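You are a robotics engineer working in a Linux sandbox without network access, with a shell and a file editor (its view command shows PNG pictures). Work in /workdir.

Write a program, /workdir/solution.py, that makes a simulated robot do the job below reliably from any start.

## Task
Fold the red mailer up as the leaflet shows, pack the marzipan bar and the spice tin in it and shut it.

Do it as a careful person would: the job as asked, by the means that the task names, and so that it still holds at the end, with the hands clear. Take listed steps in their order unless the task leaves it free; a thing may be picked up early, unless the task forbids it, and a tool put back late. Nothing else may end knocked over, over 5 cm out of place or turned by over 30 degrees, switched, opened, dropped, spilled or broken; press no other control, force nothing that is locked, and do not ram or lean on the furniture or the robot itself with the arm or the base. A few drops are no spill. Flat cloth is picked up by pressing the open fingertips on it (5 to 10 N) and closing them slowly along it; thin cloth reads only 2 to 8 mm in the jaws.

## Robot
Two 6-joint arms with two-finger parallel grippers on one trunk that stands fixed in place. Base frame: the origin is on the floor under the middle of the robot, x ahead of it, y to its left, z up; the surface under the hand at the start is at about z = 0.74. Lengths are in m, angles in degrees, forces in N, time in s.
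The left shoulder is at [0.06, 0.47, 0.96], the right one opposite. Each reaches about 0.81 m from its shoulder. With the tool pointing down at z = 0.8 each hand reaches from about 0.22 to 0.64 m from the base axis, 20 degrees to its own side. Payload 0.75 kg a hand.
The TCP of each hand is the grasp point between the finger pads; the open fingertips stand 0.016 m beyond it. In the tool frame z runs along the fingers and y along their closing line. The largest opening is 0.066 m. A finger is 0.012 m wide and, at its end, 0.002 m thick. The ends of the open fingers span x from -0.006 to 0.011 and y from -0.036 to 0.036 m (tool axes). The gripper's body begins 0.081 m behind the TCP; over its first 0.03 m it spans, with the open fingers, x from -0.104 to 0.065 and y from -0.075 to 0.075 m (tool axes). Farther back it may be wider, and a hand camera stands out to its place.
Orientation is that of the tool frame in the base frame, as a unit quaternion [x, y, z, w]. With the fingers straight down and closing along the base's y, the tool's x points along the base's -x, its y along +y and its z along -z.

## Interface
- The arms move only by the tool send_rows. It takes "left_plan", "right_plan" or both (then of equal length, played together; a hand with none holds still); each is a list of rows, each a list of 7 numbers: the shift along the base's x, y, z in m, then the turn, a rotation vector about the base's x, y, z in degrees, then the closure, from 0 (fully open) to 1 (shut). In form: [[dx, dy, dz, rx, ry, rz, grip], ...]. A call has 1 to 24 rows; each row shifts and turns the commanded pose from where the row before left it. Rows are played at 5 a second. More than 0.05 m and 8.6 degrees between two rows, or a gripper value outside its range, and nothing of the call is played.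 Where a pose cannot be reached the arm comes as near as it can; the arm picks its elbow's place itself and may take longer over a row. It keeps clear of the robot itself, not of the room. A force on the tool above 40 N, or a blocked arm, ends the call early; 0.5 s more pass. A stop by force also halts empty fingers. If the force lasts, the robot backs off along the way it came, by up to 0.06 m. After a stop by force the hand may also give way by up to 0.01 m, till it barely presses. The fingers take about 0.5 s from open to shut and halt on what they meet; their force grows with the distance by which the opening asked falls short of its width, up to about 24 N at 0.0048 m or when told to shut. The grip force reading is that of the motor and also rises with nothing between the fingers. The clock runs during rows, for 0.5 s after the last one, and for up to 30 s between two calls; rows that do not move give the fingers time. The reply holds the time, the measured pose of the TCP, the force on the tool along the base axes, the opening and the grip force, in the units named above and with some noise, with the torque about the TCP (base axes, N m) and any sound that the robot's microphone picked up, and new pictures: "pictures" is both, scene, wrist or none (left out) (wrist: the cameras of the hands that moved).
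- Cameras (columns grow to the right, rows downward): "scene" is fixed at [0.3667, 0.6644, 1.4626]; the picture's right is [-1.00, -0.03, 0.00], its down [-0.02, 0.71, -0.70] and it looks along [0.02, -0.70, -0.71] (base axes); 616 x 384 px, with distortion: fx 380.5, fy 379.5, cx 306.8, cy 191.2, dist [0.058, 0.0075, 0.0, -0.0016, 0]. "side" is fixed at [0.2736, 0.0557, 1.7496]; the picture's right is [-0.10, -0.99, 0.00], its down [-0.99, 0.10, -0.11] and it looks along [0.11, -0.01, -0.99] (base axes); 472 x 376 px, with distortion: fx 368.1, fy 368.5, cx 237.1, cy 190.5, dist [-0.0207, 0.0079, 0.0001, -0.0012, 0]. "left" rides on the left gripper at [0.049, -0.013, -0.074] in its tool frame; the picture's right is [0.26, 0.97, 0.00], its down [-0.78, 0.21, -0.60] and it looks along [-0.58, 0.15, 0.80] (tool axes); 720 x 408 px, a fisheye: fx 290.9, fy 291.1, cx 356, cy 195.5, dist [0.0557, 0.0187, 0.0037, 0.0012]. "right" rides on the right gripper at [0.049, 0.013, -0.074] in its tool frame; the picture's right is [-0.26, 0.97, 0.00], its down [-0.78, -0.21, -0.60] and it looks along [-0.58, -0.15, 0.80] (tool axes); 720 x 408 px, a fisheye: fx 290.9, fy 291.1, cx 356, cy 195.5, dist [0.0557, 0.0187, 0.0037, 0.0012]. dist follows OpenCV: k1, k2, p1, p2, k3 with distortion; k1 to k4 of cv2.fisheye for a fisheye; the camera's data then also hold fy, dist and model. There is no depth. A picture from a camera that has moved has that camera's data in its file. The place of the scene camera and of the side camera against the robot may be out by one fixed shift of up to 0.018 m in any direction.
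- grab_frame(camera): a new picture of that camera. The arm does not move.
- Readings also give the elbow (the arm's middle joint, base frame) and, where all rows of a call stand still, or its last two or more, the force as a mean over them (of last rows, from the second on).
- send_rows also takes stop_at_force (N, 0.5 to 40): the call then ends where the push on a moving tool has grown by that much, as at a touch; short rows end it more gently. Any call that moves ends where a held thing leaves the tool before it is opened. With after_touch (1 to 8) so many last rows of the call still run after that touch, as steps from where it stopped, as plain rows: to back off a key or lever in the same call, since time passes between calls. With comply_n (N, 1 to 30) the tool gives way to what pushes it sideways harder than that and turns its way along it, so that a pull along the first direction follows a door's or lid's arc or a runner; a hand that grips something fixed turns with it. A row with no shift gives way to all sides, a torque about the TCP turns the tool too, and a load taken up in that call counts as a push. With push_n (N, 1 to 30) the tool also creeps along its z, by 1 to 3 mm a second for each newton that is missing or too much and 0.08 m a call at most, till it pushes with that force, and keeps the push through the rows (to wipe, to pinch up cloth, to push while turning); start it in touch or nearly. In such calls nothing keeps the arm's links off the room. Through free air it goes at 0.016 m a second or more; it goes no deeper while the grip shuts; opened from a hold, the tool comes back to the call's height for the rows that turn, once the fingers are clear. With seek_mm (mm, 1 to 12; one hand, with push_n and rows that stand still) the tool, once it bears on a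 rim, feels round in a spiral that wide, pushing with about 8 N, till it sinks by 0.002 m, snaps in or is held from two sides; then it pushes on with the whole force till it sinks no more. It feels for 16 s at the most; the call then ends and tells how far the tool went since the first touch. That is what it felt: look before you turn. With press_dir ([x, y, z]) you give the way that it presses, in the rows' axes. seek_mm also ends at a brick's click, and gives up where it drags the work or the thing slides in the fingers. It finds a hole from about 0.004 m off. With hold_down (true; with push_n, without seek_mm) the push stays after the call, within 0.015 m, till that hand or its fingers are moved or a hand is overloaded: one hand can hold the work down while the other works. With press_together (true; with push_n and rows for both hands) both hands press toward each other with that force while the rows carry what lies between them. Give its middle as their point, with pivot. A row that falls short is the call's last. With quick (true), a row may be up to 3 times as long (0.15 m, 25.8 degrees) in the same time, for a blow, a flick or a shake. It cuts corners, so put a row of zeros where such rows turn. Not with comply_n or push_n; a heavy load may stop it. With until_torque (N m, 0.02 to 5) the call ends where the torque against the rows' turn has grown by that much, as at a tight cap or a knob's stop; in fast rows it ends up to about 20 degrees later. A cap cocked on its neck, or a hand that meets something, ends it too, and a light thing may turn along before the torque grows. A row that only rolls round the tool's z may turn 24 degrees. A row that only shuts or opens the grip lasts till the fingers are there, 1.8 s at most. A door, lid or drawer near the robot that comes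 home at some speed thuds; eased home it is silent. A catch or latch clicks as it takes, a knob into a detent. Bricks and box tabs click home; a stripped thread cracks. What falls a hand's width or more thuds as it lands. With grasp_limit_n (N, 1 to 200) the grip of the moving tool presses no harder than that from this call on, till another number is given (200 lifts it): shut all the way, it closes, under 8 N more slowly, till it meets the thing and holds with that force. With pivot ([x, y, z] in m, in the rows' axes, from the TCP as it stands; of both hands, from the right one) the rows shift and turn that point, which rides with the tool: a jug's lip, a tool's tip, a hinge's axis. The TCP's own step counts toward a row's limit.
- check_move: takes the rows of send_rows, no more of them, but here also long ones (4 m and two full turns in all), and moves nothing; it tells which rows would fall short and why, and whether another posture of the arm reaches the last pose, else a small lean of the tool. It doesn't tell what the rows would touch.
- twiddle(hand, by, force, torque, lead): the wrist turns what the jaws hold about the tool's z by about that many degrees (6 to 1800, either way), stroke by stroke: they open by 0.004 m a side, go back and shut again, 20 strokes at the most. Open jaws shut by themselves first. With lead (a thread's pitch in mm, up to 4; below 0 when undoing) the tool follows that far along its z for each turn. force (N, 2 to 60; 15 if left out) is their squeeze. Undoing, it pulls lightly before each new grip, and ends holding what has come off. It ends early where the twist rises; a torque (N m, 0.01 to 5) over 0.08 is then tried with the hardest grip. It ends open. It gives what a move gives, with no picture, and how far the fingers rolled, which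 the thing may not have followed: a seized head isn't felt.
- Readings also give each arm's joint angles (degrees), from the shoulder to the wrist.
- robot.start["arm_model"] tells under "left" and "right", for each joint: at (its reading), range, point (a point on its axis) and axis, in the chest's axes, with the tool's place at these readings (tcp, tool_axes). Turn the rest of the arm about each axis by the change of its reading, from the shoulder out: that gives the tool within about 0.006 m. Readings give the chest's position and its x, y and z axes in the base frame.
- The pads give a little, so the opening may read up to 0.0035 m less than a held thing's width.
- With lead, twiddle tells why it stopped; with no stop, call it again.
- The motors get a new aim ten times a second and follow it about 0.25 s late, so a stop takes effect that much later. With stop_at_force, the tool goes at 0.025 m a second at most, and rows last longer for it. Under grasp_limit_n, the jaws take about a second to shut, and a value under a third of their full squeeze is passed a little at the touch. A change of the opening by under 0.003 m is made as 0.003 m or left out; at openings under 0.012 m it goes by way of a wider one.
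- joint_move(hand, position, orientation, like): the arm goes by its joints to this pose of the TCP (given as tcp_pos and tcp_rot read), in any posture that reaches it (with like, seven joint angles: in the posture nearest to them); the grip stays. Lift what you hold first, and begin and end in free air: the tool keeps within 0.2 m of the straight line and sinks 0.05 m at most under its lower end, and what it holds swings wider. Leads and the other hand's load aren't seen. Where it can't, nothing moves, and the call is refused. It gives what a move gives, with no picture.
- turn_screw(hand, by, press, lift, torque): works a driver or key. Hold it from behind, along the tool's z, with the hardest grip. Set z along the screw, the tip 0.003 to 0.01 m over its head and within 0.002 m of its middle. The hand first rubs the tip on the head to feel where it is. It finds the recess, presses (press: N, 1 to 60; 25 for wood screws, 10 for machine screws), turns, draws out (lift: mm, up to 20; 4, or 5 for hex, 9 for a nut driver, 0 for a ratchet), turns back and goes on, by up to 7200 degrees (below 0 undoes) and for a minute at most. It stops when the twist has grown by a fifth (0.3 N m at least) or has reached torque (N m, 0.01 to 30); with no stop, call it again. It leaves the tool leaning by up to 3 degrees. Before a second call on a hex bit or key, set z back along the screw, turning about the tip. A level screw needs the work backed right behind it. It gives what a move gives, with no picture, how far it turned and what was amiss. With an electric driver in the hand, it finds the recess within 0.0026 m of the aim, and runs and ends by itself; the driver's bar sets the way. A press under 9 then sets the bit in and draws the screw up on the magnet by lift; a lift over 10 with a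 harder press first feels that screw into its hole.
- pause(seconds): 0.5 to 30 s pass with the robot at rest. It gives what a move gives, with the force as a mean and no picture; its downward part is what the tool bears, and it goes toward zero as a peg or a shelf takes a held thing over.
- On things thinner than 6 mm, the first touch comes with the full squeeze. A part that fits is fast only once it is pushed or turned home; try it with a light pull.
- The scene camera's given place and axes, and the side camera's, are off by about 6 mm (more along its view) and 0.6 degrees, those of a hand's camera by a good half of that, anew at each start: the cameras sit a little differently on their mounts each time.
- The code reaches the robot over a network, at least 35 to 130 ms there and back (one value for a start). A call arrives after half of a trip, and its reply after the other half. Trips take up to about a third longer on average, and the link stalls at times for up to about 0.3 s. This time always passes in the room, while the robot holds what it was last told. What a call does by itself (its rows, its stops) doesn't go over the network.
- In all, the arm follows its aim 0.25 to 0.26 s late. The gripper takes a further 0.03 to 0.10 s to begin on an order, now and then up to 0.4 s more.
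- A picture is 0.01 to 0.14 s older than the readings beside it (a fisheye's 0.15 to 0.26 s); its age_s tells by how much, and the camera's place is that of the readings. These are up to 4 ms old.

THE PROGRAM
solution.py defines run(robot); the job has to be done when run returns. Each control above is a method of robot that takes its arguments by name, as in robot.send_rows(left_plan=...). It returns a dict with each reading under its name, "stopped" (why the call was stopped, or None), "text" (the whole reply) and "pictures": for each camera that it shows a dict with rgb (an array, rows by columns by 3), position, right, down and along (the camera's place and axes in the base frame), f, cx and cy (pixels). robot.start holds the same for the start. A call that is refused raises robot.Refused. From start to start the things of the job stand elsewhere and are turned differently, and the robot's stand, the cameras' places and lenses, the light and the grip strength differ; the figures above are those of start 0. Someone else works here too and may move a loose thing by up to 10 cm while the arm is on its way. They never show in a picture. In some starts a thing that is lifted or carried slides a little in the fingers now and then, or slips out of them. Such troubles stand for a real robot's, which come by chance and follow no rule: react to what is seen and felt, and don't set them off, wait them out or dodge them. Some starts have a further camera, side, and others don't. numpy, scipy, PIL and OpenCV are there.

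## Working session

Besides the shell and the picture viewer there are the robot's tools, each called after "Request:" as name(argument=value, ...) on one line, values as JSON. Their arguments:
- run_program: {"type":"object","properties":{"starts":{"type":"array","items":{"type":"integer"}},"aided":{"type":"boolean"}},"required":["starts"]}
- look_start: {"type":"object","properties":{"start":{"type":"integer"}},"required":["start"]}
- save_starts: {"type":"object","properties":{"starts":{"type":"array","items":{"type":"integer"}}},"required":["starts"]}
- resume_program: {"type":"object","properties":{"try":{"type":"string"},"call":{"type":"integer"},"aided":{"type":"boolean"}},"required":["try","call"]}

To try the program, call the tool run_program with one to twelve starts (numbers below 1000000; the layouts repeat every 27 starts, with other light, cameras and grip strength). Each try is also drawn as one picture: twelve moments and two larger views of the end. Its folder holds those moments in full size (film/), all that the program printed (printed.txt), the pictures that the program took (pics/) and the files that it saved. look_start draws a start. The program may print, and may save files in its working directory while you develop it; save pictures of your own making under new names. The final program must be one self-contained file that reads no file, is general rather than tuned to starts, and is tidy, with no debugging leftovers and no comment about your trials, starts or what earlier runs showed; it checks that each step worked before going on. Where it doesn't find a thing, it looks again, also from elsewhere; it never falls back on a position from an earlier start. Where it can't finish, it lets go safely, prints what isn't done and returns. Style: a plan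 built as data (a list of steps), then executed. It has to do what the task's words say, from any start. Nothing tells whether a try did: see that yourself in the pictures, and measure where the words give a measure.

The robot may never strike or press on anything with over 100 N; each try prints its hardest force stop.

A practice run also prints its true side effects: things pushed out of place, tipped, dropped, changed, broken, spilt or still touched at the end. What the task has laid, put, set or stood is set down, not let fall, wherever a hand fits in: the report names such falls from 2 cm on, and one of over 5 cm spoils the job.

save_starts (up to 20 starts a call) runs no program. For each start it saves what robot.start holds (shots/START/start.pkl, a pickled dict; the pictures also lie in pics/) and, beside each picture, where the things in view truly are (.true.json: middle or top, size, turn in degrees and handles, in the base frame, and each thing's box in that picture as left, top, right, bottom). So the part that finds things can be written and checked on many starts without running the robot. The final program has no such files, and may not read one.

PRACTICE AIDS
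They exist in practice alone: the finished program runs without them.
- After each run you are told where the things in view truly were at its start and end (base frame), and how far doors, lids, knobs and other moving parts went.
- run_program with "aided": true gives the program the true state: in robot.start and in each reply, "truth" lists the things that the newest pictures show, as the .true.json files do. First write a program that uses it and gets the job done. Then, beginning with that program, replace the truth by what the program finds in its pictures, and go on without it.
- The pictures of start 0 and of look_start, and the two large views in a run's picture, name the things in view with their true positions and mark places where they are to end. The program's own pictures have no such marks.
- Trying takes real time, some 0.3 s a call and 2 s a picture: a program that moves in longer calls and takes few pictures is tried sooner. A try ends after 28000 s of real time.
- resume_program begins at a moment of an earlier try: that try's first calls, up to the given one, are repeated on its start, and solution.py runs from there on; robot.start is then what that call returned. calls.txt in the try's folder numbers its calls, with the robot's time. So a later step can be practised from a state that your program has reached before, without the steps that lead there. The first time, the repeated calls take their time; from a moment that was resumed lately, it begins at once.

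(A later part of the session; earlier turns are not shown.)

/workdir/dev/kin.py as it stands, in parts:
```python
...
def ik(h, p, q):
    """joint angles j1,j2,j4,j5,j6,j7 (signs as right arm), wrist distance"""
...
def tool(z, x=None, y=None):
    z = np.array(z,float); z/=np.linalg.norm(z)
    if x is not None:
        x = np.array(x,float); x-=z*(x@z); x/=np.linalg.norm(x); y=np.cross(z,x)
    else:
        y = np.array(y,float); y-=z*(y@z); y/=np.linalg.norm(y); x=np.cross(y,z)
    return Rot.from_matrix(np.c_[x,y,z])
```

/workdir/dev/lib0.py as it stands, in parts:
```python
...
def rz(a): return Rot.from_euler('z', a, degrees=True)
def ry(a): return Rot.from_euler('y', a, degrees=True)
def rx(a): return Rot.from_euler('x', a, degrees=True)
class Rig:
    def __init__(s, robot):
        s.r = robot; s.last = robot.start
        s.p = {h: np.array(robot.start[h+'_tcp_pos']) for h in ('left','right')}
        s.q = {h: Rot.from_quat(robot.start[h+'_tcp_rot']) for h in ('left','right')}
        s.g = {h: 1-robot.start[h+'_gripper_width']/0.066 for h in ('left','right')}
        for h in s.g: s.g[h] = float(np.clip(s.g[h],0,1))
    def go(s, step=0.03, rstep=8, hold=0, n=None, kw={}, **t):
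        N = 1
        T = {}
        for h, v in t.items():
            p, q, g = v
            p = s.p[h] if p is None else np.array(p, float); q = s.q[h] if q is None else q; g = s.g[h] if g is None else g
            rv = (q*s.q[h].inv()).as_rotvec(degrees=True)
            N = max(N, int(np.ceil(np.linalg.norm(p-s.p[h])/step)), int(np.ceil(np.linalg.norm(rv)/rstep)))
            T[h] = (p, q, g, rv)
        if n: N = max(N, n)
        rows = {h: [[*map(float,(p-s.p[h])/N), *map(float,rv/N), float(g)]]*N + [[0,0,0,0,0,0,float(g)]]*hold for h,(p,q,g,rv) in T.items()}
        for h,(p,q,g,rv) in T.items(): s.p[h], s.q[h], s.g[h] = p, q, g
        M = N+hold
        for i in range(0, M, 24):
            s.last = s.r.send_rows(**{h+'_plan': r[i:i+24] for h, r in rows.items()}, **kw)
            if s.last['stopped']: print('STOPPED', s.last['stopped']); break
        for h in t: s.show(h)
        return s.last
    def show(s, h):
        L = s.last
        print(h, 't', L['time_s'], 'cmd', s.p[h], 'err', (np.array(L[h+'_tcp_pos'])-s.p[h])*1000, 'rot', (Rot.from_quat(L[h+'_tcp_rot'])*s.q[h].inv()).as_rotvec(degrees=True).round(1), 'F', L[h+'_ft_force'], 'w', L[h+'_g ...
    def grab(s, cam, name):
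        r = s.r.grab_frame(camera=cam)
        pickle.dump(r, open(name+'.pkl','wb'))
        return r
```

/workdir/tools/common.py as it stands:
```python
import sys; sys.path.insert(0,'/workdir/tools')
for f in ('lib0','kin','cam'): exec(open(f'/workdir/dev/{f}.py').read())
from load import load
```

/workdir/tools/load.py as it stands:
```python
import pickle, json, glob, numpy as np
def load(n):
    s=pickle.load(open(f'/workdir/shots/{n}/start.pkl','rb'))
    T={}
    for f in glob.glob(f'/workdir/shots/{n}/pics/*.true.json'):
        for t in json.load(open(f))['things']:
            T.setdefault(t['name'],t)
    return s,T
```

View /workdir/out/a.png

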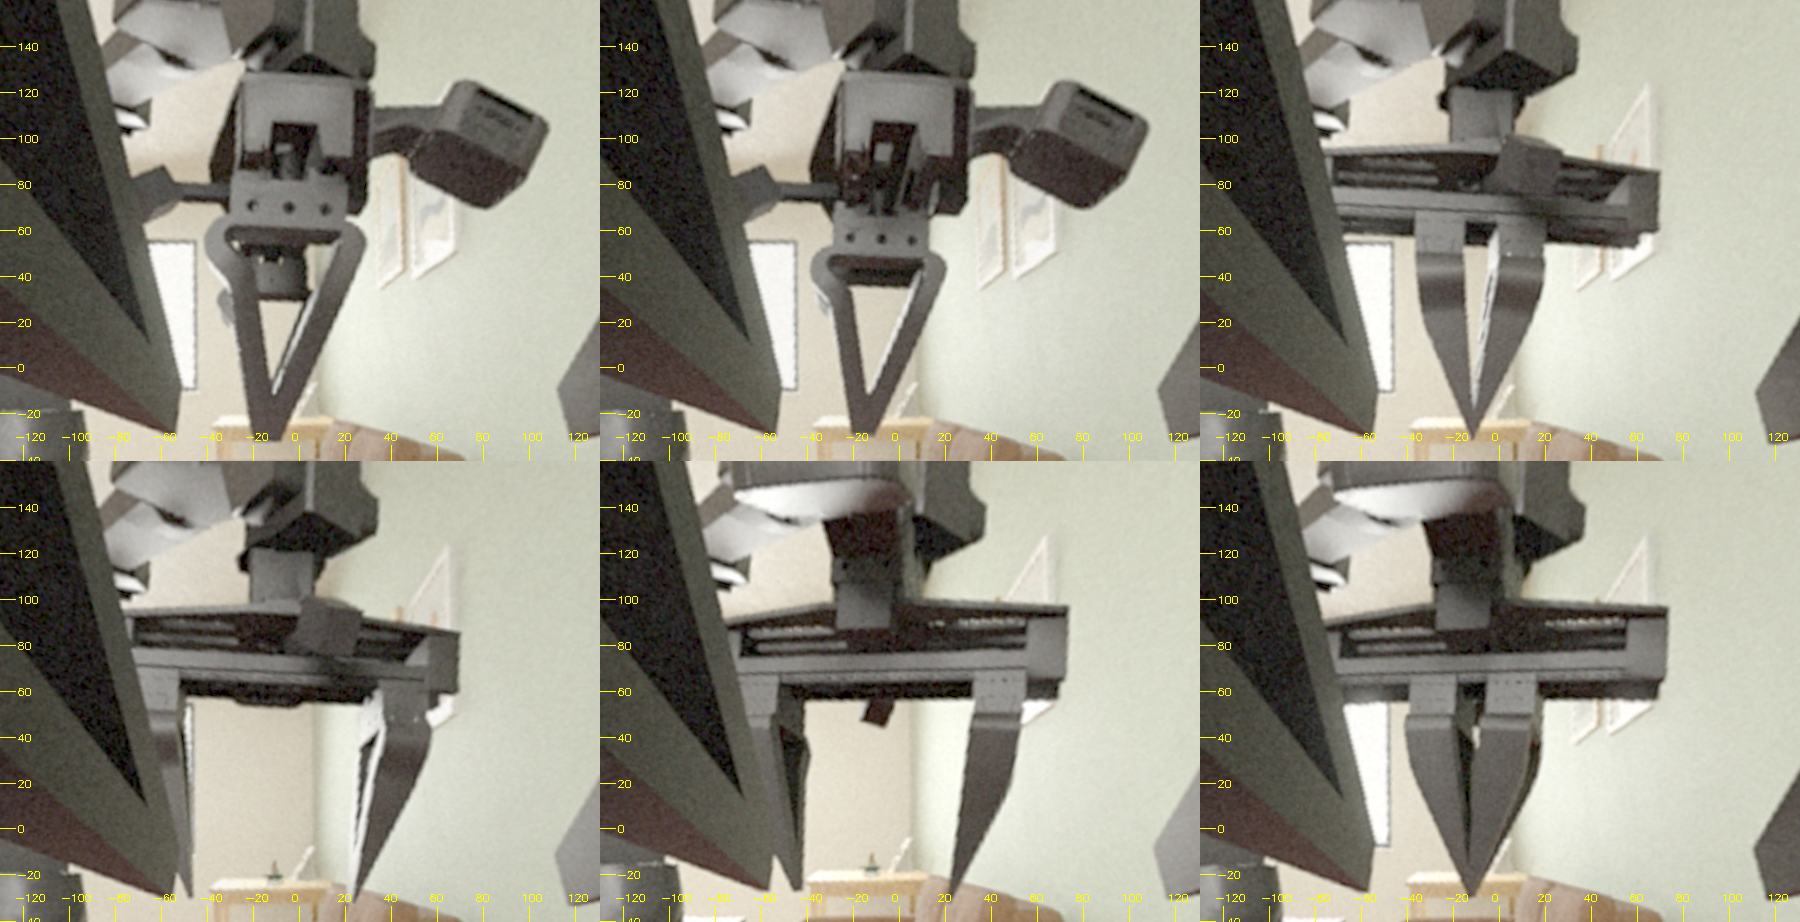

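```bash
cd /workdir
cat >> dev/lib0.py <<'E'
SHORT = {'front wall':'F','back wall':'B','lid':'lid','tuck flap':'tuck'}
for a in ('left','right'):
    for b,c in (('front ear','fe'),('back ear','be'),('outer wall','o'),('wall top','t'),('inner wall','i'),('lid wing','w')): SHORT[a+' '+b]=a[0].upper()+c
def tr(r):
    if 'truth' not in r: return ''
    T = r['truth']; T = T['things'] if isinstance(T, dict) else T
    o = []; m = ''
    for t in T:
        if 'now' in t: o.append('%s=%.0f' % (SHORT[t['name'][11:]], t['now']))
        if t['name'] == 'red mailer': m = '%s %s %s' % (t['centre'], t['yaw'], t['tilt'])
    return m+' '+' '.join(sorted(o))
E
cat > dev/e3.py <<'E'
def run(robot):
    R = Rig(robot)
    c=np.array([0.359,-0.001,0.74])
    e=np.radians(60); qR = tool([0,np.cos(e),-np.sin(e)], y=[0,1,0])
    e=np.radians(35); qL = tool([0,-np.cos(e),-np.sin(e)], y=[0,1,0])
    def tcp(tip,q,y=0): return np.array(tip)-q.apply([0.003,y,0.016])
    R.go(right=(tcp(c+[0,-0.03,0.04],qR),qR,1), left=(tcp(c+[-0.004,0.255,0.05],qL,0.034),qL,0), hold=2)
    for z in (0.02,0.012,0.008,0.004,0,-0.004,-0.008):
        R.go(right=(tcp(c+[0,-0.03,z],qR),qR,1), hold=2)
    r=R.grab('side','s0'); print(tr(r))
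    for z in (0.02,0.012,0.008,0.004,0,-0.004):
        R.go(left=(tcp(c+[-0.004,0.255,z],qL,0.034),qL,0), hold=2)
    r=R.grab('left','l0'); print(tr(r))
    for y in np.arange(0.245,0.20,-0.005):
        r=R.go(left=(tcp(c+[-0.004,y,z],qL,0.034),qL,0), hold=2); print(tr(r))
    r=R.grab('left','l1'); print(tr(r))
    r=R.grab('side','s1'); print(tr(r))
E
cat > tools/mk.sh <<'E'
cd /workdir; cat dev/lib0.py dev/kin.py dev/cam.py "$@" > solution.py; echo 'print("."*3000)' >/dev/null
E
sh tools/mk.sh dev/e3.py
```

```text
(no output)
```

Request:
run_program(starts=[2], aided=true)

```text
start 2: the program ran to its end; ended at 28 s after 27 calls; force stops 0; side effects: gift mailer is still touched; marzipan bar is still touched; picture: runs/005_start2/film.png
truly, at the start (base frame, m): red mailer middle [0.359, -0.001, 0.741], turned -89.0 degrees; marzipan bar middle [0.412, 0.305, 0.749], turned 13.0 degrees; red mailer inside top [0.363, -0.001, 0.743], turned -89.0 degrees; spice tin middle [0.264, -0.357, 0.749], turned 166.0 degrees; red mailer left inner wall middle [0.356, 0.198, 0.741], turned to 0.0 degrees (shut 90.0, open 0.0); red mailer left wall top middle [0.356, 0.164, 0.741], turned to 0.0 degrees (shut 90.0, open 0.0); red mailer left outer wall middle [0.357, 0.129, 0.741], turned to -0.0 degrees (shut 90.0, open 0.0); red mailer left back ear middle [0.444, 0.12, 0.741], turned to 0.0 degrees (shut 90.0, open 0.0); red mailer left front ear middle [0.27, 0.117, 0.741], turned to -0.0 degrees (shut 90.0, open 0.0); red mailer right inner wall middle [0.362, -0.2, 0.741], turned to 0.0 degrees (shut 90.0, open 0.0); red mailer right wall top middle [0.361, -0.166, 0.741], turned to 0.0 degrees (shut 90.0, open 0.0); red mailer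 right outer wall middle [0.361, -0.131, 0.741], turned to -0.0 degrees (shut 90.0, open 0.0); red mailer left lid wing middle [0.532, 0.112, 0.741], turned to 0.0 degrees (shut 90.0, open 0.0); red mailer right back ear middle [0.447, -0.12, 0.741], turned to 0.0 degrees (shut 90.0, open 0.0); red mailer back wall middle [0.447, 0.0, 0.741], turned to -0.0 degrees (shut 90.0, open 0.0); red mailer right front ear middle [0.274, -0.122, 0.741], turned to -0.0 degrees (shut 90.0, open 0.0)
truly, at the end (base frame, m): red mailer middle [0.36, 0.001, 0.741], turned -89.0 degrees; marzipan bar middle [0.427, 0.269, 0.752], turned 16.0 degrees; red mailer inside top [0.364, 0.001, 0.743], turned -89.0 degrees; spice tin middle [0.264, -0.357, 0.749], turned 166.0 degrees; red mailer left inner wall middle [0.358, 0.2, 0.741], turned to -0.0 degrees (shut 90.0, open 0.0); red mailer left wall top middle [0.358, 0.166, 0.741], turned to -0.0 degrees (shut 90.0, open 0.0); red mailer right outer wall middle [0.362, -0.129, 0.741], turned to 0.0 degrees (shut 90.0, open 0.0); red mailer back wall middle [0.448, 0.002, 0.741], turned to 0.0 degrees (shut 90.0, open 0.0); red mailer front wall middle [0.273, 0.0, 0.742], turned to 0.0 degrees (shut 90.0, open 0.0); red mailer left outer wall middle [0.359, 0.131, 0.741], turned to 0.0 degrees (shut 90.0, open 0.0); red mailer right back ear middle [0.448, -0.118, 0.741], turned to 0.0 degrees (shut 90.0, open 0.0); red mailer right front ear middle [0.275, -0.12, 0.742], turned to 0.0 degrees (shut 90.0, open 0.0); red mailer right wall top middle [0.362, -0.164, 0.742], turned to -0.0 degrees (shut 90.0, open 0.0); red mailer left back ear middle [0.445, 0.122, 0.742], turned to 0.0 degrees (shut 90.0, open 0.0); red mailer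 left front ear middle [0.272, 0.12, 0.742], turned to -0.0 degrees (shut 90.0, open 0.0); red mailer right inner wall middle [0.363, -0.198, 0.742], turned to -0.0 degrees (shut 90.0, open 0.0)
truly, parts that move: red mailer left inner wall turns from 90 (shut) to 0 (open) degrees: 0 at the start, 0 to 0 on the way, -0 at the end; red mailer left wall top turns from 90 (shut) to 0 (open) degrees: 0 at the start, 0 to 0 on the way, -0 at the end; red mailer left outer wall turns from 90 (shut) to 0 (open) degrees: -0 at the start, -0 to -0 on the way, 0 at the end; red mailer left back ear turns from 90 (shut) to 0 (open) degrees: 0 at the start, 0 to 0 on the way, 0 at the end; red mailer left front ear turns from 90 (shut) to 0 (open) degrees: -0 at the start, -0 to -0 on the way, -0 at the end; red mailer right inner wall turns from 90 (shut) to 0 (open) degrees: 0 at the start, 0 to 0 on the way, -0 at the end; red mailer right wall top turns from 90 (shut) to 0 (open) degrees: 0 at the start, 0 to 0 on the way, -0 at the end; red mailer right outer wall turns from 90 (shut) to 0 (open) degrees: -0 at the start, -0 to -0 on the way, 0 at the end
3.9     2.1952 15.9716] rot [-2.1  0.5  2.2] F [-10.0, 8.7, 29.7] w 0.062 J [12.0, 32.0, 0.0, 129.8, 91.4, 54.7, -67.5]
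[0.36, 0.001, 0.741] -89.0 0 B=0 F=0 Lbe=0 Lfe=-0 Li=-0 Lo=0 Lt=-0 Rbe=0 Rfe=0 Ri=-0 Ro=0 Rt=-0
left t 20.4 cmd [0.358  0.2326 0.773 ] err [ 6.2     3.3952 16.2716] rot [-2.   0.2  2.5] F [-8.0, 9.5, 27.9] w 0.0624 J [12.6, 32.1, 0.0, 129.5, 92.2, 54.3, -67.5]
[0.36, 0.001, 0.741] -89.0 0 B=0 F=0 Lbe=0 Lfe=-0 Li=-0 Lo=0 Lt=-0 Rbe=0 Rfe=0 Ri=-0 Ro=0 Rt=-0
left t 21.5 cmd [0.358  0.2276 0.773 ] err [ 7.8     4.4952 16.4716] rot [-2.  -0.1  2.6] F [-7.5, 10.1, 26.5] w 0.0624 J [13.3, 32.2, 0.0, 129.1, 93.1, 53.9, -67.6]
[0.36, 0.001, 0.741] -89.0 0 B=0 F=0 Lbe=0 Lfe=-0 Li=-0 Lo=0 Lt=-0 Rbe=0 Rfe=0 Ri=-0 Ro=0 Rt=-0
left t 22.6 cmd [0.358  0.2226 0.773 ] err [ 8.9     5.7952 16.6716] rot [-1.9 -0.4  2.5] F [-7.4, 9.7, 24.9] w 0.0628 J [14.0, 32.2, 0.0, 128.8, 93.5, 53.6, -67.5]
[0.36, 0.001, 0.741] -89.0 0 B=0 F=0 Lbe=0 Lfe=-0 Li=-0 Lo=0 Lt=-0 Rbe=0 Rfe=0 Ri=-0 Ro=0 Rt=-0
left t 23.8 cmd [0.358  0.2176 0.773 ] err [10.1     6.3952 16.7716] rot [-1.9 -0.4  2.7] F [-6.8, 10.3, 24.4] w 0.0628 J [14.8, 32.3, 0.0, 128.5, 94.3, 53.1, -67.4]
[0.36, 0.001, 0.741] -89.0 0 B=0 F=0 Lbe=0 Lfe=-0 Li=-0 Lo=0 Lt=-0 Rbe=0 Rfe=0 Ri=-0 Ro=0 Rt=-0
left t 24.9 cmd [0.358  0.2126 0.773 ] err [10.7     6.7952 16.6716] rot [-1.9 -0.6  2.8] F [-5.5, 8.8, 24.5] w 0.0628 J [15.6, 32.3, 0.0, 128.1, 95.0, 52.8, -67.3]
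[0.36, 0.001, 0.741] -89.0 0 B=0 F=0 Lbe=0 Lfe=-0 Li=-0 Lo=0 Lt=-0 Rbe=0 Rfe=0 Ri=-0 Ro=0 Rt=-0
left t 26.1 cmd [0.358  0.2076 0.773 ] err [11.6     7.3952 16.7716] rot [-2.  -0.7  2.8] F [-5.1, 10.1, 25.3] w 0.0628 J [16.3, 32.5, 0.0, 127.7, 95.7, 52.6, -67.2]
[0.36, 0.001, 0.741] -89.0 0 B=0 F=0 Lbe=0 Lfe=-0 Li=-0 Lo=0 Lt=-0 Rbe=0 Rfe=0 Ri=-0 Ro=0 Rt=-0
left t 27.2 cmd [0.358  0.2026 0.773 ] err [12.1     7.3952 16.9716] rot [-2.  -0.8  2.9] F [-5.3, 9.5, 24.4] w 0.0628 J [17.1, 32.6, 0.0, 127.4, 96.5, 52.3, -67.0]
[0.36, 0.001, 0.741] -89.0 0 B=0 F=0 Lbe=0 Lfe=-0 Li=-0 Lo=0 Lt=-0 Rbe=0 Rfe=0 Ri=-0 Ro=0 Rt=-0
left t 28.4 cmd [0.358  0.1976 0.773 ] err [12.9     9.8952 16.7716] rot [-2.  -0.6  3. ] F [-8.1, 11.5, 26.4] w 0.0628 J [17.6, 32.7, 0.0, 127.1, 96.8, 52.0, -66.6]
[0.36, 0.001, 0.741] -89.0 0 B=0 F=0 Lbe=0 Lfe=-0 Li=-0 Lo=0 Lt=-0 Rbe=0 Rfe=0 Ri=-0 Ro=0 Rt=-0
[0.36, 0.001, 0.741] -89.0 0 B=0 F=0 Lbe=0 Lfe=-0 Li=-0 Lo=0 Lt=-0 Rbe=0 Rfe=0 Ri=-0 Ro=0 Rt=-0
[0.36, 0.001, 0.741] -89.0 0 B=0 F=0 Lbe=0 Lfe=-0 Li=-0 Lo=0 Lt=-0 Rbe=0 Rfe=0 Ri=-0 Ro=0 Rt=-0
```

```bash
cd /workdir; grep '^right' runs/005_start2/printed.txt | cut -c1-130; python3 - <<'E'
s=open('dev/lib0.py').read()
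s=s.replace("DOWN = ","""import builtins
_log = open('log.txt','w')
def print(*a): builtins.print(*a, file=_log, flush=True)
DOWN = """,1)
s=s.replace("""print(h, 't', L['time_s'], 'cmd', s.p[h], 'err', (np.array(L[h+'_tcp_pos'])-s.p[h])*1000,""","""print(h[0], 'cmd', (s.p[h]*1000).round(0), 'err', ((np.array(L[h+'_tcp_pos'])-s.p[h])*1000).round(1),""").replace(", 'J', L[h+'_joint angles'])",")")
open('dev/lib0.py','w').write(s)
s=open('tools/common.py').read()
open('tools/common.py','w').write(s+"import builtins; print=builtins.print\n")
E
cat > dev/e3.py <<'E'
def run(robot):
    R = Rig(robot)
    c=np.array([0.318,-0.026,0.74]); Y=rz(-7)
    e=np.radians(60); qR = Y*tool([0,np.cos(e),-np.sin(e)], y=[0,1,0])
    e=np.radians(35); qL = Y*tool([0,-np.cos(e),-np.sin(e)], y=[0,1,0])
    def tcp(tip,q,y=0): return c+Y.apply(tip)-q.apply([0.003,y,0.016])
    R.go(right=(tcp([0,-0.03,0.04],qR),qR,1), left=(tcp([0,0.25,0.05],qL,0.034),qL,0), hold=2)
    R.go(right=(tcp([0,-0.03,-0.008],qR),qR,1), hold=2, n=5)
    r=R.grab('side','s0'); print(tr(r))
    for z in (0.012,0.008,0.004,0,-0.004):
        R.go(left=(tcp([0,0.25,z],qL,0.034),qL,0), hold=2)
    r=R.grab('left','l0')
    for y in np.arange(0.24,0.20,-0.005):
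        r=R.go(left=(tcp([0,y,z],qL,0.034),qL,0), hold=2); print(tr(r)[:28],[x for x in tr(r).split() if x[:2] in ('Li','Lo','Lt')])
    r=R.grab('left','l1'); print(tr(r))
E
sh tools/mk.sh dev/e3.py
```

```text
right t 3.0 cmd [ 0.362  -0.039   0.7939] err [-2.4    -4.8     0.4436] rot [-0.2  0.3 -0.6] F [-4.9, -6.2, 4.5] w 0.0 J [47.5, 35
right t 4.1 cmd [ 0.362  -0.039   0.7739] err [-1.9    -4.6     1.5436] rot [-0.1  0.2 -0.7] F [-3.7, -5.0, 3.7] w 0.0 J [47.5, 37
right t 5.2 cmd [ 0.362  -0.039   0.7659] err [-1.5    -4.1     1.9436] rot [ 0.1  0.  -0.6] F [-0.9, -1.6, 3.8] w 0.0 J [47.5, 38
right t 6.4 cmd [ 0.362  -0.039   0.7619] err [-1.1    -3.9     2.5436] rot [ 0.2 -0.  -0.7] F [-1.8, -2.4, 3.7] w 0.0 J [47.5, 39
right t 7.5 cmd [ 0.362  -0.039   0.7579] err [-1.6    -4.5     3.2436] rot [ 0.1 -0.  -0.7] F [-2.3, -3.2, 4.6] w 0.0 J [47.5, 39
right t 8.7 cmd [ 0.362  -0.039   0.7539] err [-2.1    -5.      2.0436] rot [ 0.   0.1 -0.7] F [-3.7, -4.2, 4.9] w 0.0 J [47.5, 40
right t 9.8 cmd [ 0.362  -0.039   0.7499] err [-2.2    -4.7     2.4436] rot [ 0.   0.1 -0.7] F [-3.8, -4.2, 4.9] w 0.0 J [47.5, 40
right t 10.9 cmd [ 0.362  -0.039   0.7459] err [-1.3    -3.1     5.6436] rot [ 0.3 -0.2 -0.8] F [-4.7, -6.0, 9.8] w 0.0 J [47.5, 4
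```

Request:
run_program(starts=[5], aided=true)

```text
start 5: the program ran to its end; ended at 21 s after 18 calls; force stops 1, the hardest at 40 N; side effects: gift mailer is still touched; gift mailer left inner is still touched; picture: runs/006_start5/film.png
truly, at the start (base frame, m): red mailer middle [0.318, -0.026, 0.741], turned -97.0 degrees; marzipan bar middle [0.429, 0.366, 0.749], turned -18.0 degrees; red mailer inside top [0.322, -0.026, 0.743], turned -97.0 degrees; spice tin middle [0.493, -0.297, 0.749], turned 163.0 degrees; red mailer left wall top middle [0.337, 0.138, 0.741], turned to 0.0 degrees (shut 90.0, open 0.0); red mailer left outer wall middle [0.333, 0.103, 0.741], turned to -0.0 degrees (shut 90.0, open 0.0); red mailer left inner wall middle [0.341, 0.172, 0.741], turned to 0.0 degrees (shut 90.0, open 0.0); red mailer left front ear middle [0.246, 0.104, 0.741], turned to -0.0 degrees (shut 90.0, open 0.0); red mailer left back ear middle [0.418, 0.083, 0.741], turned to 0.0 degrees (shut 90.0, open 0.0); red mailer front wall middle [0.231, -0.015, 0.741], turned to 0.0 degrees (shut 90.0, open 0.0); red mailer back wall middle [0.405, -0.036, 0.741], turned to -0.0 degrees (shut 90.0, open 0.0); red mailer left lid wing middle [0.504, 0.063, 0.741], turned to 0.0 degrees (shut 90.0, open 0.0); red mailer right outer wall middle [0.302, -0.155, 0.741], turned to -0.0 degrees (shut 90.0, open 0.0); red mailer right wall top middle [0.298, -0.189, 0.741], turned to 0.0 degrees (shut 90.0, open 0.0); red mailer right inner wall middle [0.294, -0.223, 0.741], turned to 0.0 degrees (shut 90.0, open 0.0); red mailer right back ear middle [0.389, -0.155, 0.741], turned to 0.0 degrees (shut 90.0, open 0.0)
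truly, at the end (base frame, m): red mailer middle [0.321, -0.025, 0.741], turned -97.0 degrees; marzipan bar middle [0.429, 0.366, 0.749], turned -18.0 degrees; red mailer inside top [0.325, -0.026, 0.743], turned -97.0 degrees; spice tin middle [0.493, -0.297, 0.749], turned 163.0 degrees; red mailer left inner wall middle [0.344, 0.172, 0.742], turned to 0.0 degrees (shut 90.0, open 0.0); red mailer left wall top middle [0.34, 0.138, 0.741], turned to 0.0 degrees (shut 90.0, open 0.0); red mailer front wall middle [0.234, -0.015, 0.742], turned to 0.1 degrees (shut 90.0, open 0.0); red mailer right outer wall middle [0.306, -0.155, 0.741], turned to 0.0 degrees (shut 90.0, open 0.0); red mailer left outer wall middle [0.336, 0.104, 0.741], turned to 0.0 degrees (shut 90.0, open 0.0); red mailer back wall middle [0.408, -0.036, 0.741], turned to 0.0 degrees (shut 90.0, open 0.0); red mailer right front ear middle [0.221, -0.135, 0.742], turned to 0.0 degrees (shut 90.0, open 0.0); red mailer right back ear middle [0.393, -0.155, 0.741], turned to 0.0 degrees (shut 90.0, open 0.0); red mailer right wall top middle [0.302, -0.189, 0.741], turned to -0.0 degrees (shut 90.0, open 0.0); red mailer left back ear middle [0.421, 0.084, 0.741], turned to 0.1 degrees (shut 90.0, open 0.0); red mailer left front ear middle [0.249, 0.104, 0.742], turned to 0.0 degrees (shut 90.0, open 0.0); red mailer right inner wall middle [0.298, -0.223, 0.741], turned to -0.0 degrees (shut 90.0, open 0.0)
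truly, parts that move: red mailer left wall top turns from 90 (shut) to 0 (open) degrees: 0 at the start, 0 to 0 on the way, 0 at the end; red mailer left outer wall turns from 90 (shut) to 0 (open) degrees: -0 at the start, -0 to -0 on the way, 0 at the end; red mailer left inner wall turns from 90 (shut) to 0 (open) degrees: 0 at the start, 0 to 0 on the way, 0 at the end; red mailer left front ear turns from 90 (shut) to 0 (open) degrees: -0 at the start, -0 to -0 on the way, 0 at the end; red mailer left back ear turns from 90 (shut) to 0 (open) degrees: 0 at the start, 0 to 0.1 on the way, 0.1 at the end; red mailer front wall turns from 90 (shut) to 0 (open) degrees: 0 at the start, 0 to 0.1 on the way, 0.1 at the end; red mailer back wall turns from 90 (shut) to 0 (open) degrees: -0 at the start, -0 to -0 on the way, 0 at the end; red mailer left lid wing turns from 90 (shut) to 0 (open) degrees: 0 at the start, 0 to 0 on the way, 0 at the end
```

```bash
cd /workdir; d=$(ls -d runs/* | tail -1); cat $d/log.txt; python3 -c "
import cv2,numpy as np,glob
f=sorted(glob.glob('$d/pics/*_left.png'))[1:]
cv2.imwrite('out/a.png',np.hstack([cv2.imread(x)[::-1,::-1] for x in f]))
"
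```

```text
r cmd [316. -64. 794.] err [-1.1 -1.6  3.6] rot [ 0.5 -0.4 -0.3] F [1.5, 1.4, 4.0] w 0.0
l cmd [351. 215. 827.] err [-0.1  0.3  5.2] rot [-0.4 -0.1  0.6] F [2.2, 0.2, 3.2] w 0.066
r cmd [316. -64. 746.] err [-0.6  0.1 12.9] rot [ 1.3 -0.7 -0.2] F [-6.4, -11.7, 20.4] w 0.0
[0.32, -0.022, 0.741] -97.0 0 B=0 F=0 Lbe=0 Lfe=0 Li=0 Lo=0 Lt=0 Rbe=0 Rfe=0 Ri=-0 Ro=0 Rt=-0
l cmd [351. 215. 789.] err [-5.3  1.   4.7] rot [-0.5  0.7  0.4] F [-5.2, 2.4, 5.0] w 0.066
l cmd [351. 215. 785.] err [-5.   1.   4.6] rot [-0.5  0.6  0.5] F [-4.7, 2.3, 4.9] w 0.066
l cmd [351. 215. 781.] err [-4.7  0.8  5.7] rot [-0.5  0.6  0.5] F [-5.8, 2.0, 5.0] w 0.066
l cmd [351. 215. 777.] err [-4.7  0.5  5.8] rot [-0.5  0.4  0.5] F [-3.6, 1.8, 5.1] w 0.066
l cmd [351. 215. 773.] err [-4.3  1.3  8.6] rot [-0.9  0.8  0.7] F [-9.2, 5.5, 16.8] w 0.0647
l cmd [349. 205. 773.] err [-1.6 10.5  9. ] rot [-0.8  1.8  1.8] F [-10.6, 14.6, 20.7] w 0.0647
[0.32, -0.021, 0.741] -97.0  ['Li=0', 'Lo=0', 'Lt=0']
l cmd [349. 201. 773.] err [ 0.4 14.   9. ] rot [-0.7  2.2  2.7] F [-12.5, 20.2, 24.0] w 0.0644
[0.32, -0.021, 0.741] -97.0  ['Li=0', 'Lo=0', 'Lt=0']
l cmd [348. 196. 773.] err [ 3.1 16.8  9. ] rot [-0.8  2.1  3.1] F [-12.7, 20.9, 23.8] w 0.0647
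[0.32, -0.021, 0.741] -97.0  ['Li=0', 'Lo=0', 'Lt=0']
STOPPED stopped in row 3 (left hand): the force on the tool passed its limit at 40 N (the readings are from after the stop); the commanded pose is now the measured one
l cmd [348. 191. 773.] err [ 6.  18.7  9.6] rot [-1.   2.2  3.6] F [0.5, -2.4, 1.3] w 0.0657
[0.32, -0.021, 0.741] -97.0  ['Li=0', 'Lo=0', 'Lt=0']
l cmd [347. 186. 773.] err [ 5.1 20.2  9.9] rot [-1.1  2.2  3.6] F [-2.4, 2.5, 2.9] w 0.066
[0.32, -0.02, 0.741] -97.0 0 ['Li=0', 'Lo=0', 'Lt=0']
l cmd [346. 181. 773.] err [ 5.9 23.2  9.9] rot [-1.1  2.2  3.7] F [-1.4, 2.6, 3.2] w 0.066
[0.32, -0.02, 0.741] -97.0 0 ['Li=0', 'Lo=0', 'Lt=0']
l cmd [346. 176. 773.] err [ 9.4 26.8  9.9] rot [-1.   2.   4.5] F [-3.4, 6.7, 5.4] w 0.066
[0.32, -0.021, 0.741] -97.0  ['Li=0', 'Lo=0', 'Lt=0']
l cmd [345. 171. 773.] err [10.5 27.8  9.7] rot [-1.   1.8  4.7] F [-4.0, 7.4, 6.1] w 0.066
[0.321, -0.025, 0.742] -97.0 ['Li=0', 'Lo=0', 'Lt=0']
[0.321, -0.025, 0.741] -97.0 0 B=-0 F=0 Lbe=0 Lfe=0 Li=0 Lo=0 Lt=0 Rbe=0 Rfe=0 Ri=-0 Ro=0 Rt=-0
```

View /workdir/out/a.png

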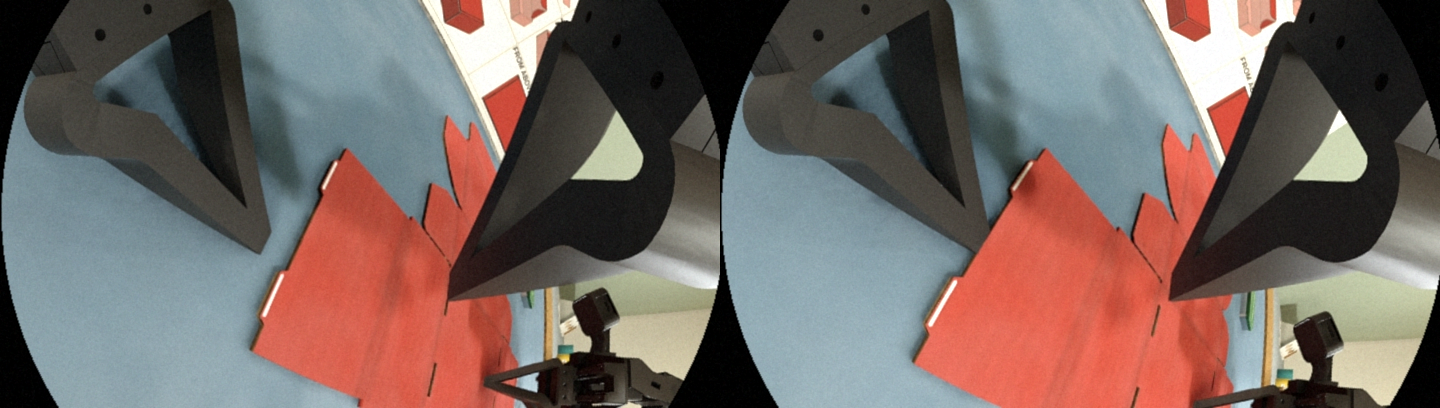

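```bash
cd /workdir; cat > dev/e4.py <<'E'
import time
def run(robot):
    R = Rig(robot); Y=rz(-7)
    def rel(h,d,g=None,**k): 
        t0=time.time()
        r=R.go(**{h:(R.p[h]+Y.apply(d)/1000,None,g)},**k); print('   ',tr(r)[:28],[x for x in tr(r).split() if x[:2] in ('Li','Lo','Lt')], round(time.time()-t0,2)); return r
    for i in range(8): rel('left',[0,-0.5,3],hold=1)
    R.grab('left','l1')
    for i in range(6): rel('left',[0,-3,0],hold=1)
    R.grab('left','l2')
E
sh tools/mk.sh dev/e4.py; cat > tools/v.sh <<'E'
# usage: v.sh cam skip cols  -> out/a.png of last run
cd /workdir; d=$(ls -d runs/* | tail -1)
python3 - "$d" "$@" <<'P'
import cv2,numpy as np,glob,sys
d,cam,skip,cols=sys.argv[1],sys.argv[2],int(sys.argv[3]),int(sys.argv[4])
f=sorted(x for x in glob.glob(d+'/pics/*.png') if any(x.endswith(c+'.png') for c in cam.split(',')))[skip:]
ims=[]
for x in f:
    im=cv2.imread(x)
    if im.shape[1]==720: im=im[::-1,::-1]
    o=np.zeros((408,720,3),np.uint8); o[:im.shape[0],:im.shape[1]]=im[:408,:720]
    cv2.putText(o,x.split('/')[-1][:-4],(5,20),0,0.6,(0,255,255),2); ims.append(o)
while len(ims)%cols: ims.append(np.zeros_like(ims[0]))
g=np.vstack([np.hstack(ims[i:i+cols]) for i in range(0,len(ims),cols)])
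if g.shape[1]>1600: g=cv2.resize(g,None,fx=1600/g.shape[1],fy=1600/g.shape[1],interpolation=cv2.INTER_AREA)
cv2.imwrite('out/a.png',g)
P
E
```

```text
(no output)
```

Request:
resume_program(try="runs/006_start5", call=17, aided=true)

```text
start 5: the program ran to its end; ended at 35 s after 16 calls; force stops 1, the hardest at 40 N; side effects: gift mailer is still touched; picture: runs/007_start5/film.png
truly, at the start (base frame, m): red mailer middle [0.318, -0.026, 0.741], turned -97.0 degrees; marzipan bar middle [0.429, 0.366, 0.749], turned -18.0 degrees; red mailer inside top [0.322, -0.026, 0.743], turned -97.0 degrees; spice tin middle [0.493, -0.297, 0.749], turned 163.0 degrees; red mailer left wall top middle [0.337, 0.138, 0.741], turned to 0.0 degrees (shut 90.0, open 0.0); red mailer left outer wall middle [0.333, 0.103, 0.741], turned to -0.0 degrees (shut 90.0, open 0.0); red mailer left inner wall middle [0.341, 0.172, 0.741], turned to 0.0 degrees (shut 90.0, open 0.0); red mailer left front ear middle [0.246, 0.104, 0.741], turned to -0.0 degrees (shut 90.0, open 0.0); red mailer left back ear middle [0.418, 0.083, 0.741], turned to 0.0 degrees (shut 90.0, open 0.0); red mailer front wall middle [0.231, -0.015, 0.741], turned to 0.0 degrees (shut 90.0, open 0.0); red mailer back wall middle [0.405, -0.036, 0.741], turned to -0.0 degrees (shut 90.0, open 0.0); red mailer left lid wing middle [0.504, 0.063, 0.741], turned to 0.0 degrees (shut 90.0, open 0.0); red mailer right outer wall middle [0.302, -0.155, 0.741], turned to -0.0 degrees (shut 90.0, open 0.0); red mailer right wall top middle [0.298, -0.189, 0.741], turned to 0.0 degrees (shut 90.0, open 0.0); red mailer right inner wall middle [0.294, -0.223, 0.741], turned to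 0.0 degrees (shut 90.0, open 0.0); red mailer right back ear middle [0.389, -0.155, 0.741], turned to 0.0 degrees (shut 90.0, open 0.0)
truly, at the end (base frame, m): red mailer middle [0.32, -0.031, 0.741], turned -96.0 degrees; marzipan bar middle [0.429, 0.366, 0.749], turned -18.0 degrees; red mailer inside top [0.324, -0.031, 0.743], turned -96.0 degrees; spice tin middle [0.493, -0.297, 0.749], turned 163.0 degrees; red mailer left inner wall middle [0.341, 0.167, 0.742], turned to 0.0 degrees (shut 90.0, open 0.0); red mailer left wall top middle [0.337, 0.133, 0.742], turned to -0.0 degrees (shut 90.0, open 0.0); red mailer front wall middle [0.233, -0.022, 0.742], turned to 0.1 degrees (shut 90.0, open 0.0); red mailer left outer wall middle [0.334, 0.098, 0.742], turned to 0.0 degrees (shut 90.0, open 0.0); red mailer back wall middle [0.408, -0.04, 0.741], turned to -0.0 degrees (shut 90.0, open 0.0); red mailer right outer wall middle [0.306, -0.16, 0.742], turned to 0.0 degrees (shut 90.0, open 0.0); red mailer right front ear middle [0.221, -0.141, 0.742], turned to 0.0 degrees (shut 90.0, open 0.0); red mailer left front ear middle [0.247, 0.098, 0.742], turned to -0.0 degrees (shut 90.0, open 0.0); red mailer right back ear middle [0.394, -0.159, 0.742], turned to 0.0 degrees (shut 90.0, open 0.0); red mailer left back ear middle [0.419, 0.079, 0.742], turned to 0.1 degrees (shut 90.0, open 0.0); red mailer right wall top middle [0.303, -0.195, 0.742], turned to -0.0 degrees (shut 90.0, open 0.0); red mailer right inner wall middle [0.299, -0.229, 0.742], turned to -0.0 degrees (shut 90.0, open 0.0)
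truly, parts that move: red mailer left wall top turns from 90 (shut) to 0 (open) degrees: 0 at the start, 0 to 0 on the way, -0 at the end; red mailer left outer wall turns from 90 (shut) to 0 (open) degrees: -0 at the start, -0 to -0 on the way, 0 at the end; red mailer left inner wall turns from 90 (shut) to 0 (open) degrees: 0 at the start, 0 to 0 on the way, 0 at the end; red mailer left front ear turns from 90 (shut) to 0 (open) degrees: -0 at the start, -0 to -0 on the way, -0 at the end; red mailer left back ear turns from 90 (shut) to 0 (open) degrees: 0 at the start, 0 to 0.1 on the way, 0.1 at the end; red mailer front wall turns from 90 (shut) to 0 (open) degrees: 0 at the start, 0 to 0.1 on the way, 0.1 at the end; red mailer back wall turns from 90 (shut) to 0 (open) degrees: -0 at the start, -0 to -0 on the way, -0 at the end; red mailer left lid wing turns from 90 (shut) to 0 (open) degrees: 0 at the start, 0 to 0 on the way, 0 at the end
```

```bash
cd /workdir; d=$(ls -d runs/* | tail -1); cat $d/log.txt; sh tools/v.sh left -2 2
```

```text
l cmd [356. 198. 786.] err [-2.6 -2.4 -3. ] rot [ 0.2  0.5 -0.3] F [-0.8, 4.7, -0.9] w 0.0657
    [0.321, -0.028, 0.741] -96.0 ['Li=0', 'Lo=-0', 'Lt=0'] 3.88
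l cmd [356. 198. 789.] err [-4.6 -3.7 -5.9] rot [ 0.4  0.8 -0.6] F [1.3, 1.3, -6.8] w 0.066
    [0.32, -0.03, 0.742] -96.0 0 ['Li=0', 'Lo=-0', 'Lt=0'] 3.36
l cmd [356. 197. 792.] err [-5.1 -5.1 -6.8] rot [ 0.5  0.9 -0.6] F [2.9, 0.0, -9.4] w 0.066
    [0.32, -0.031, 0.741] -96.0  ['Li=0', 'Lo=0', 'Lt=-0'] 4.15
l cmd [355. 197. 795.] err [-6.5 -6.6 -6.8] rot [ 0.5  0.9 -0.9] F [3.2, -1.2, -9.1] w 0.066
    [0.32, -0.031, 0.742] -96.0  ['Li=0', 'Lo=0', 'Lt=-0'] 2.9
l cmd [355. 196. 798.] err [-6.2 -7.5 -6.3] rot [ 0.4  0.9 -0.9] F [3.7, -0.1, -8.5] w 0.066
    [0.32, -0.031, 0.742] -96.0  ['Li=0', 'Lo=0', 'Lt=-0'] 2.76
l cmd [355. 196. 801.] err [-5.6 -7.1 -6.7] rot [ 0.4  0.9 -1. ] F [5.2, -1.4, -8.5] w 0.066
    [0.32, -0.031, 0.742] -96.0  ['Li=0', 'Lo=0', 'Lt=-0'] 2.82
l cmd [355. 195. 804.] err [-5.3 -7.7 -5.4] rot [ 0.3  0.8 -0.9] F [5.3, -2.6, -8.6] w 0.066
    [0.32, -0.031, 0.741] -96.0  ['Li=0', 'Lo=0', 'Lt=-0'] 2.93
l cmd [355. 195. 807.] err [-4.7 -7.5 -5.5] rot [ 0.3  0.8 -0.9] F [6.4, -2.3, -8.9] w 0.066
    [0.32, -0.031, 0.741] -96.0  ['Li=0', 'Lo=0', 'Lt=-0'] 3.92
l cmd [355. 192. 807.] err [-6.4 -6.8 -5.7] rot [ 0.5  0.9 -1.3] F [4.1, -0.9, -7.2] w 0.066
    [0.32, -0.031, 0.741] -96.0  ['Li=0', 'Lo=0', 'Lt=-0'] 2.72
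l cmd [354. 189. 807.] err [-7.4 -6.4 -6. ] rot [ 0.5  0.9 -1.3] F [0.3, 1.7, -4.5] w 0.066
    [0.32, -0.031, 0.741] -96.0  ['Li=0', 'Lo=0', 'Lt=-0'] 2.5
l cmd [354. 186. 807.] err [-8.2 -6.1 -5.8] rot [ 0.5  1.  -1.3] F [-1.2, 1.1, -4.4] w 0.066
    [0.32, -0.031, 0.741] -96.0  ['Li=0', 'Lo=0', 'Lt=-0'] 2.75
l cmd [354. 183. 807.] err [-8.5 -6.  -5.4] rot [ 0.6  0.9 -1.4] F [-1.9, 2.3, -3.1] w 0.066
    [0.32, -0.031, 0.741] -96.0  ['Li=0', 'Lo=0', 'Lt=-0'] 2.45
l cmd [353. 180. 807.] err [-7.8 -5.6 -4.9] rot [ 0.6  0.9 -1.3] F [-2.7, 2.1, -2.5] w 0.066
    [0.32, -0.031, 0.741] -96.0  ['Li=0', 'Lo=0', 'Lt=-0'] 3.29
l cmd [353. 177. 807.] err [-8.  -6.  -4.7] rot [ 0.5  0.7 -1.3] F [-3.4, 2.0, -2.0] w 0.066
    [0.32, -0.031, 0.741] -96.0  ['Li=0', 'Lo=0', 'Lt=-0'] 2.32
```

View /workdir/out/a.png

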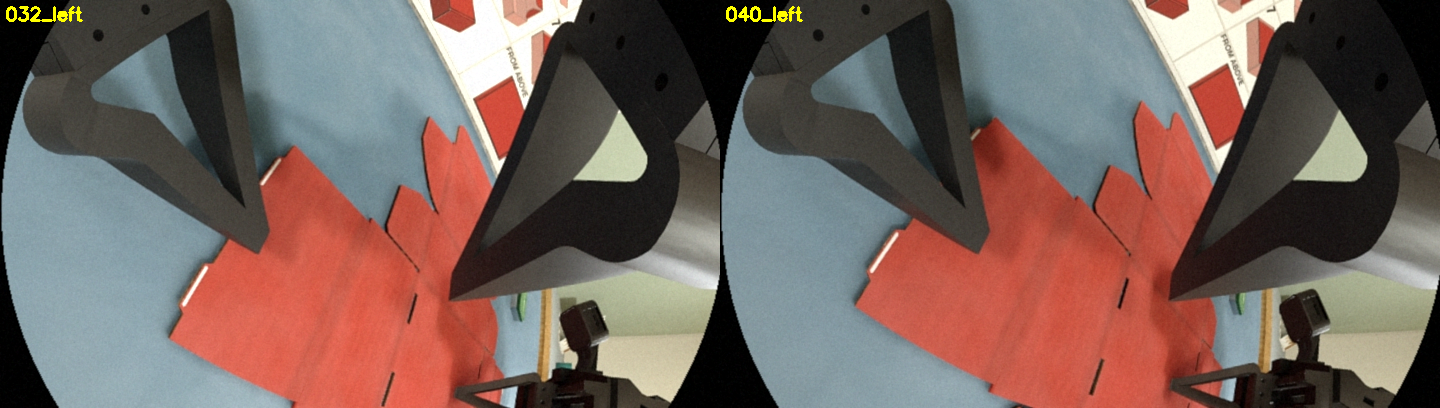

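```bash
cd /workdir; python3 -c "import mujoco" 2>&1 | tail -1; which gcc g++ cc
python3 - <<'E'
s=open('dev/lib0.py').read()
s=s.replace("        for h in t: s.show(h)\n","""        for h in t: s.show(h)
        s.hist.append(({h:(s.p[h].copy(), s.q[h].as_quat(), s.g[h]) for h in s.p}, s.last)); pickle.dump(s.hist, open('hist.pkl','wb'))
""").replace("s.r = robot;","s.hist = []; s.r = robot;")
open('dev/lib0.py','w').write(s)
E
cat > dev/e5.py <<'E'
import time
def run(robot):
    R = Rig(robot); t0=time.time(); rng=np.random.default_rng(1)
    R.go(left=([0.33,0.2,0.95],DOWN,0), right=([0.33,-0.2,0.95],DOWN,0))
    for k in range(9):
        T={}
        for h,sg in (('left',1),('right',-1)):
            while True:
                p=np.array([rng.uniform(0.3,0.45),sg*rng.uniform(0.11,0.2),rng.uniform(0.85,0.9)])
                q=rx(-sg*rng.uniform(-5,50))*ry(rng.uniform(-25,30))*rz(-sg*rng.uniform(-20,70))*DOWN
                j,d=ik(h,p,q)
                if d<0.58 and j[4]>25 and j[4]<115: break
            T[h]=(p,q,0)
        R.go(**T,hold=1,kw=dict(pictures='wrist'))
        T={h:(v[0]+rng.normal(0,0.012,3),Rot.from_rotvec(rng.normal(0,3,3),degrees=True)*v[1],0) for h,v in T.items()}
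        R.go(**T,n=3,hold=1)
        print(time.time()-t0, t0)
E
sh tools/mk.sh dev/e5.py
```

```text
which: no gcc in (/usr/local/sbin:/usr/local/bin:/usr/sbin:/usr/bin:/sbin:/bin)
which: no g++ in (/usr/local/sbin:/usr/local/bin:/usr/sbin:/usr/bin:/sbin:/bin)
which: no cc in (/usr/local/sbin:/usr/local/bin:/usr/sbin:/usr/bin:/sbin:/bin)
```

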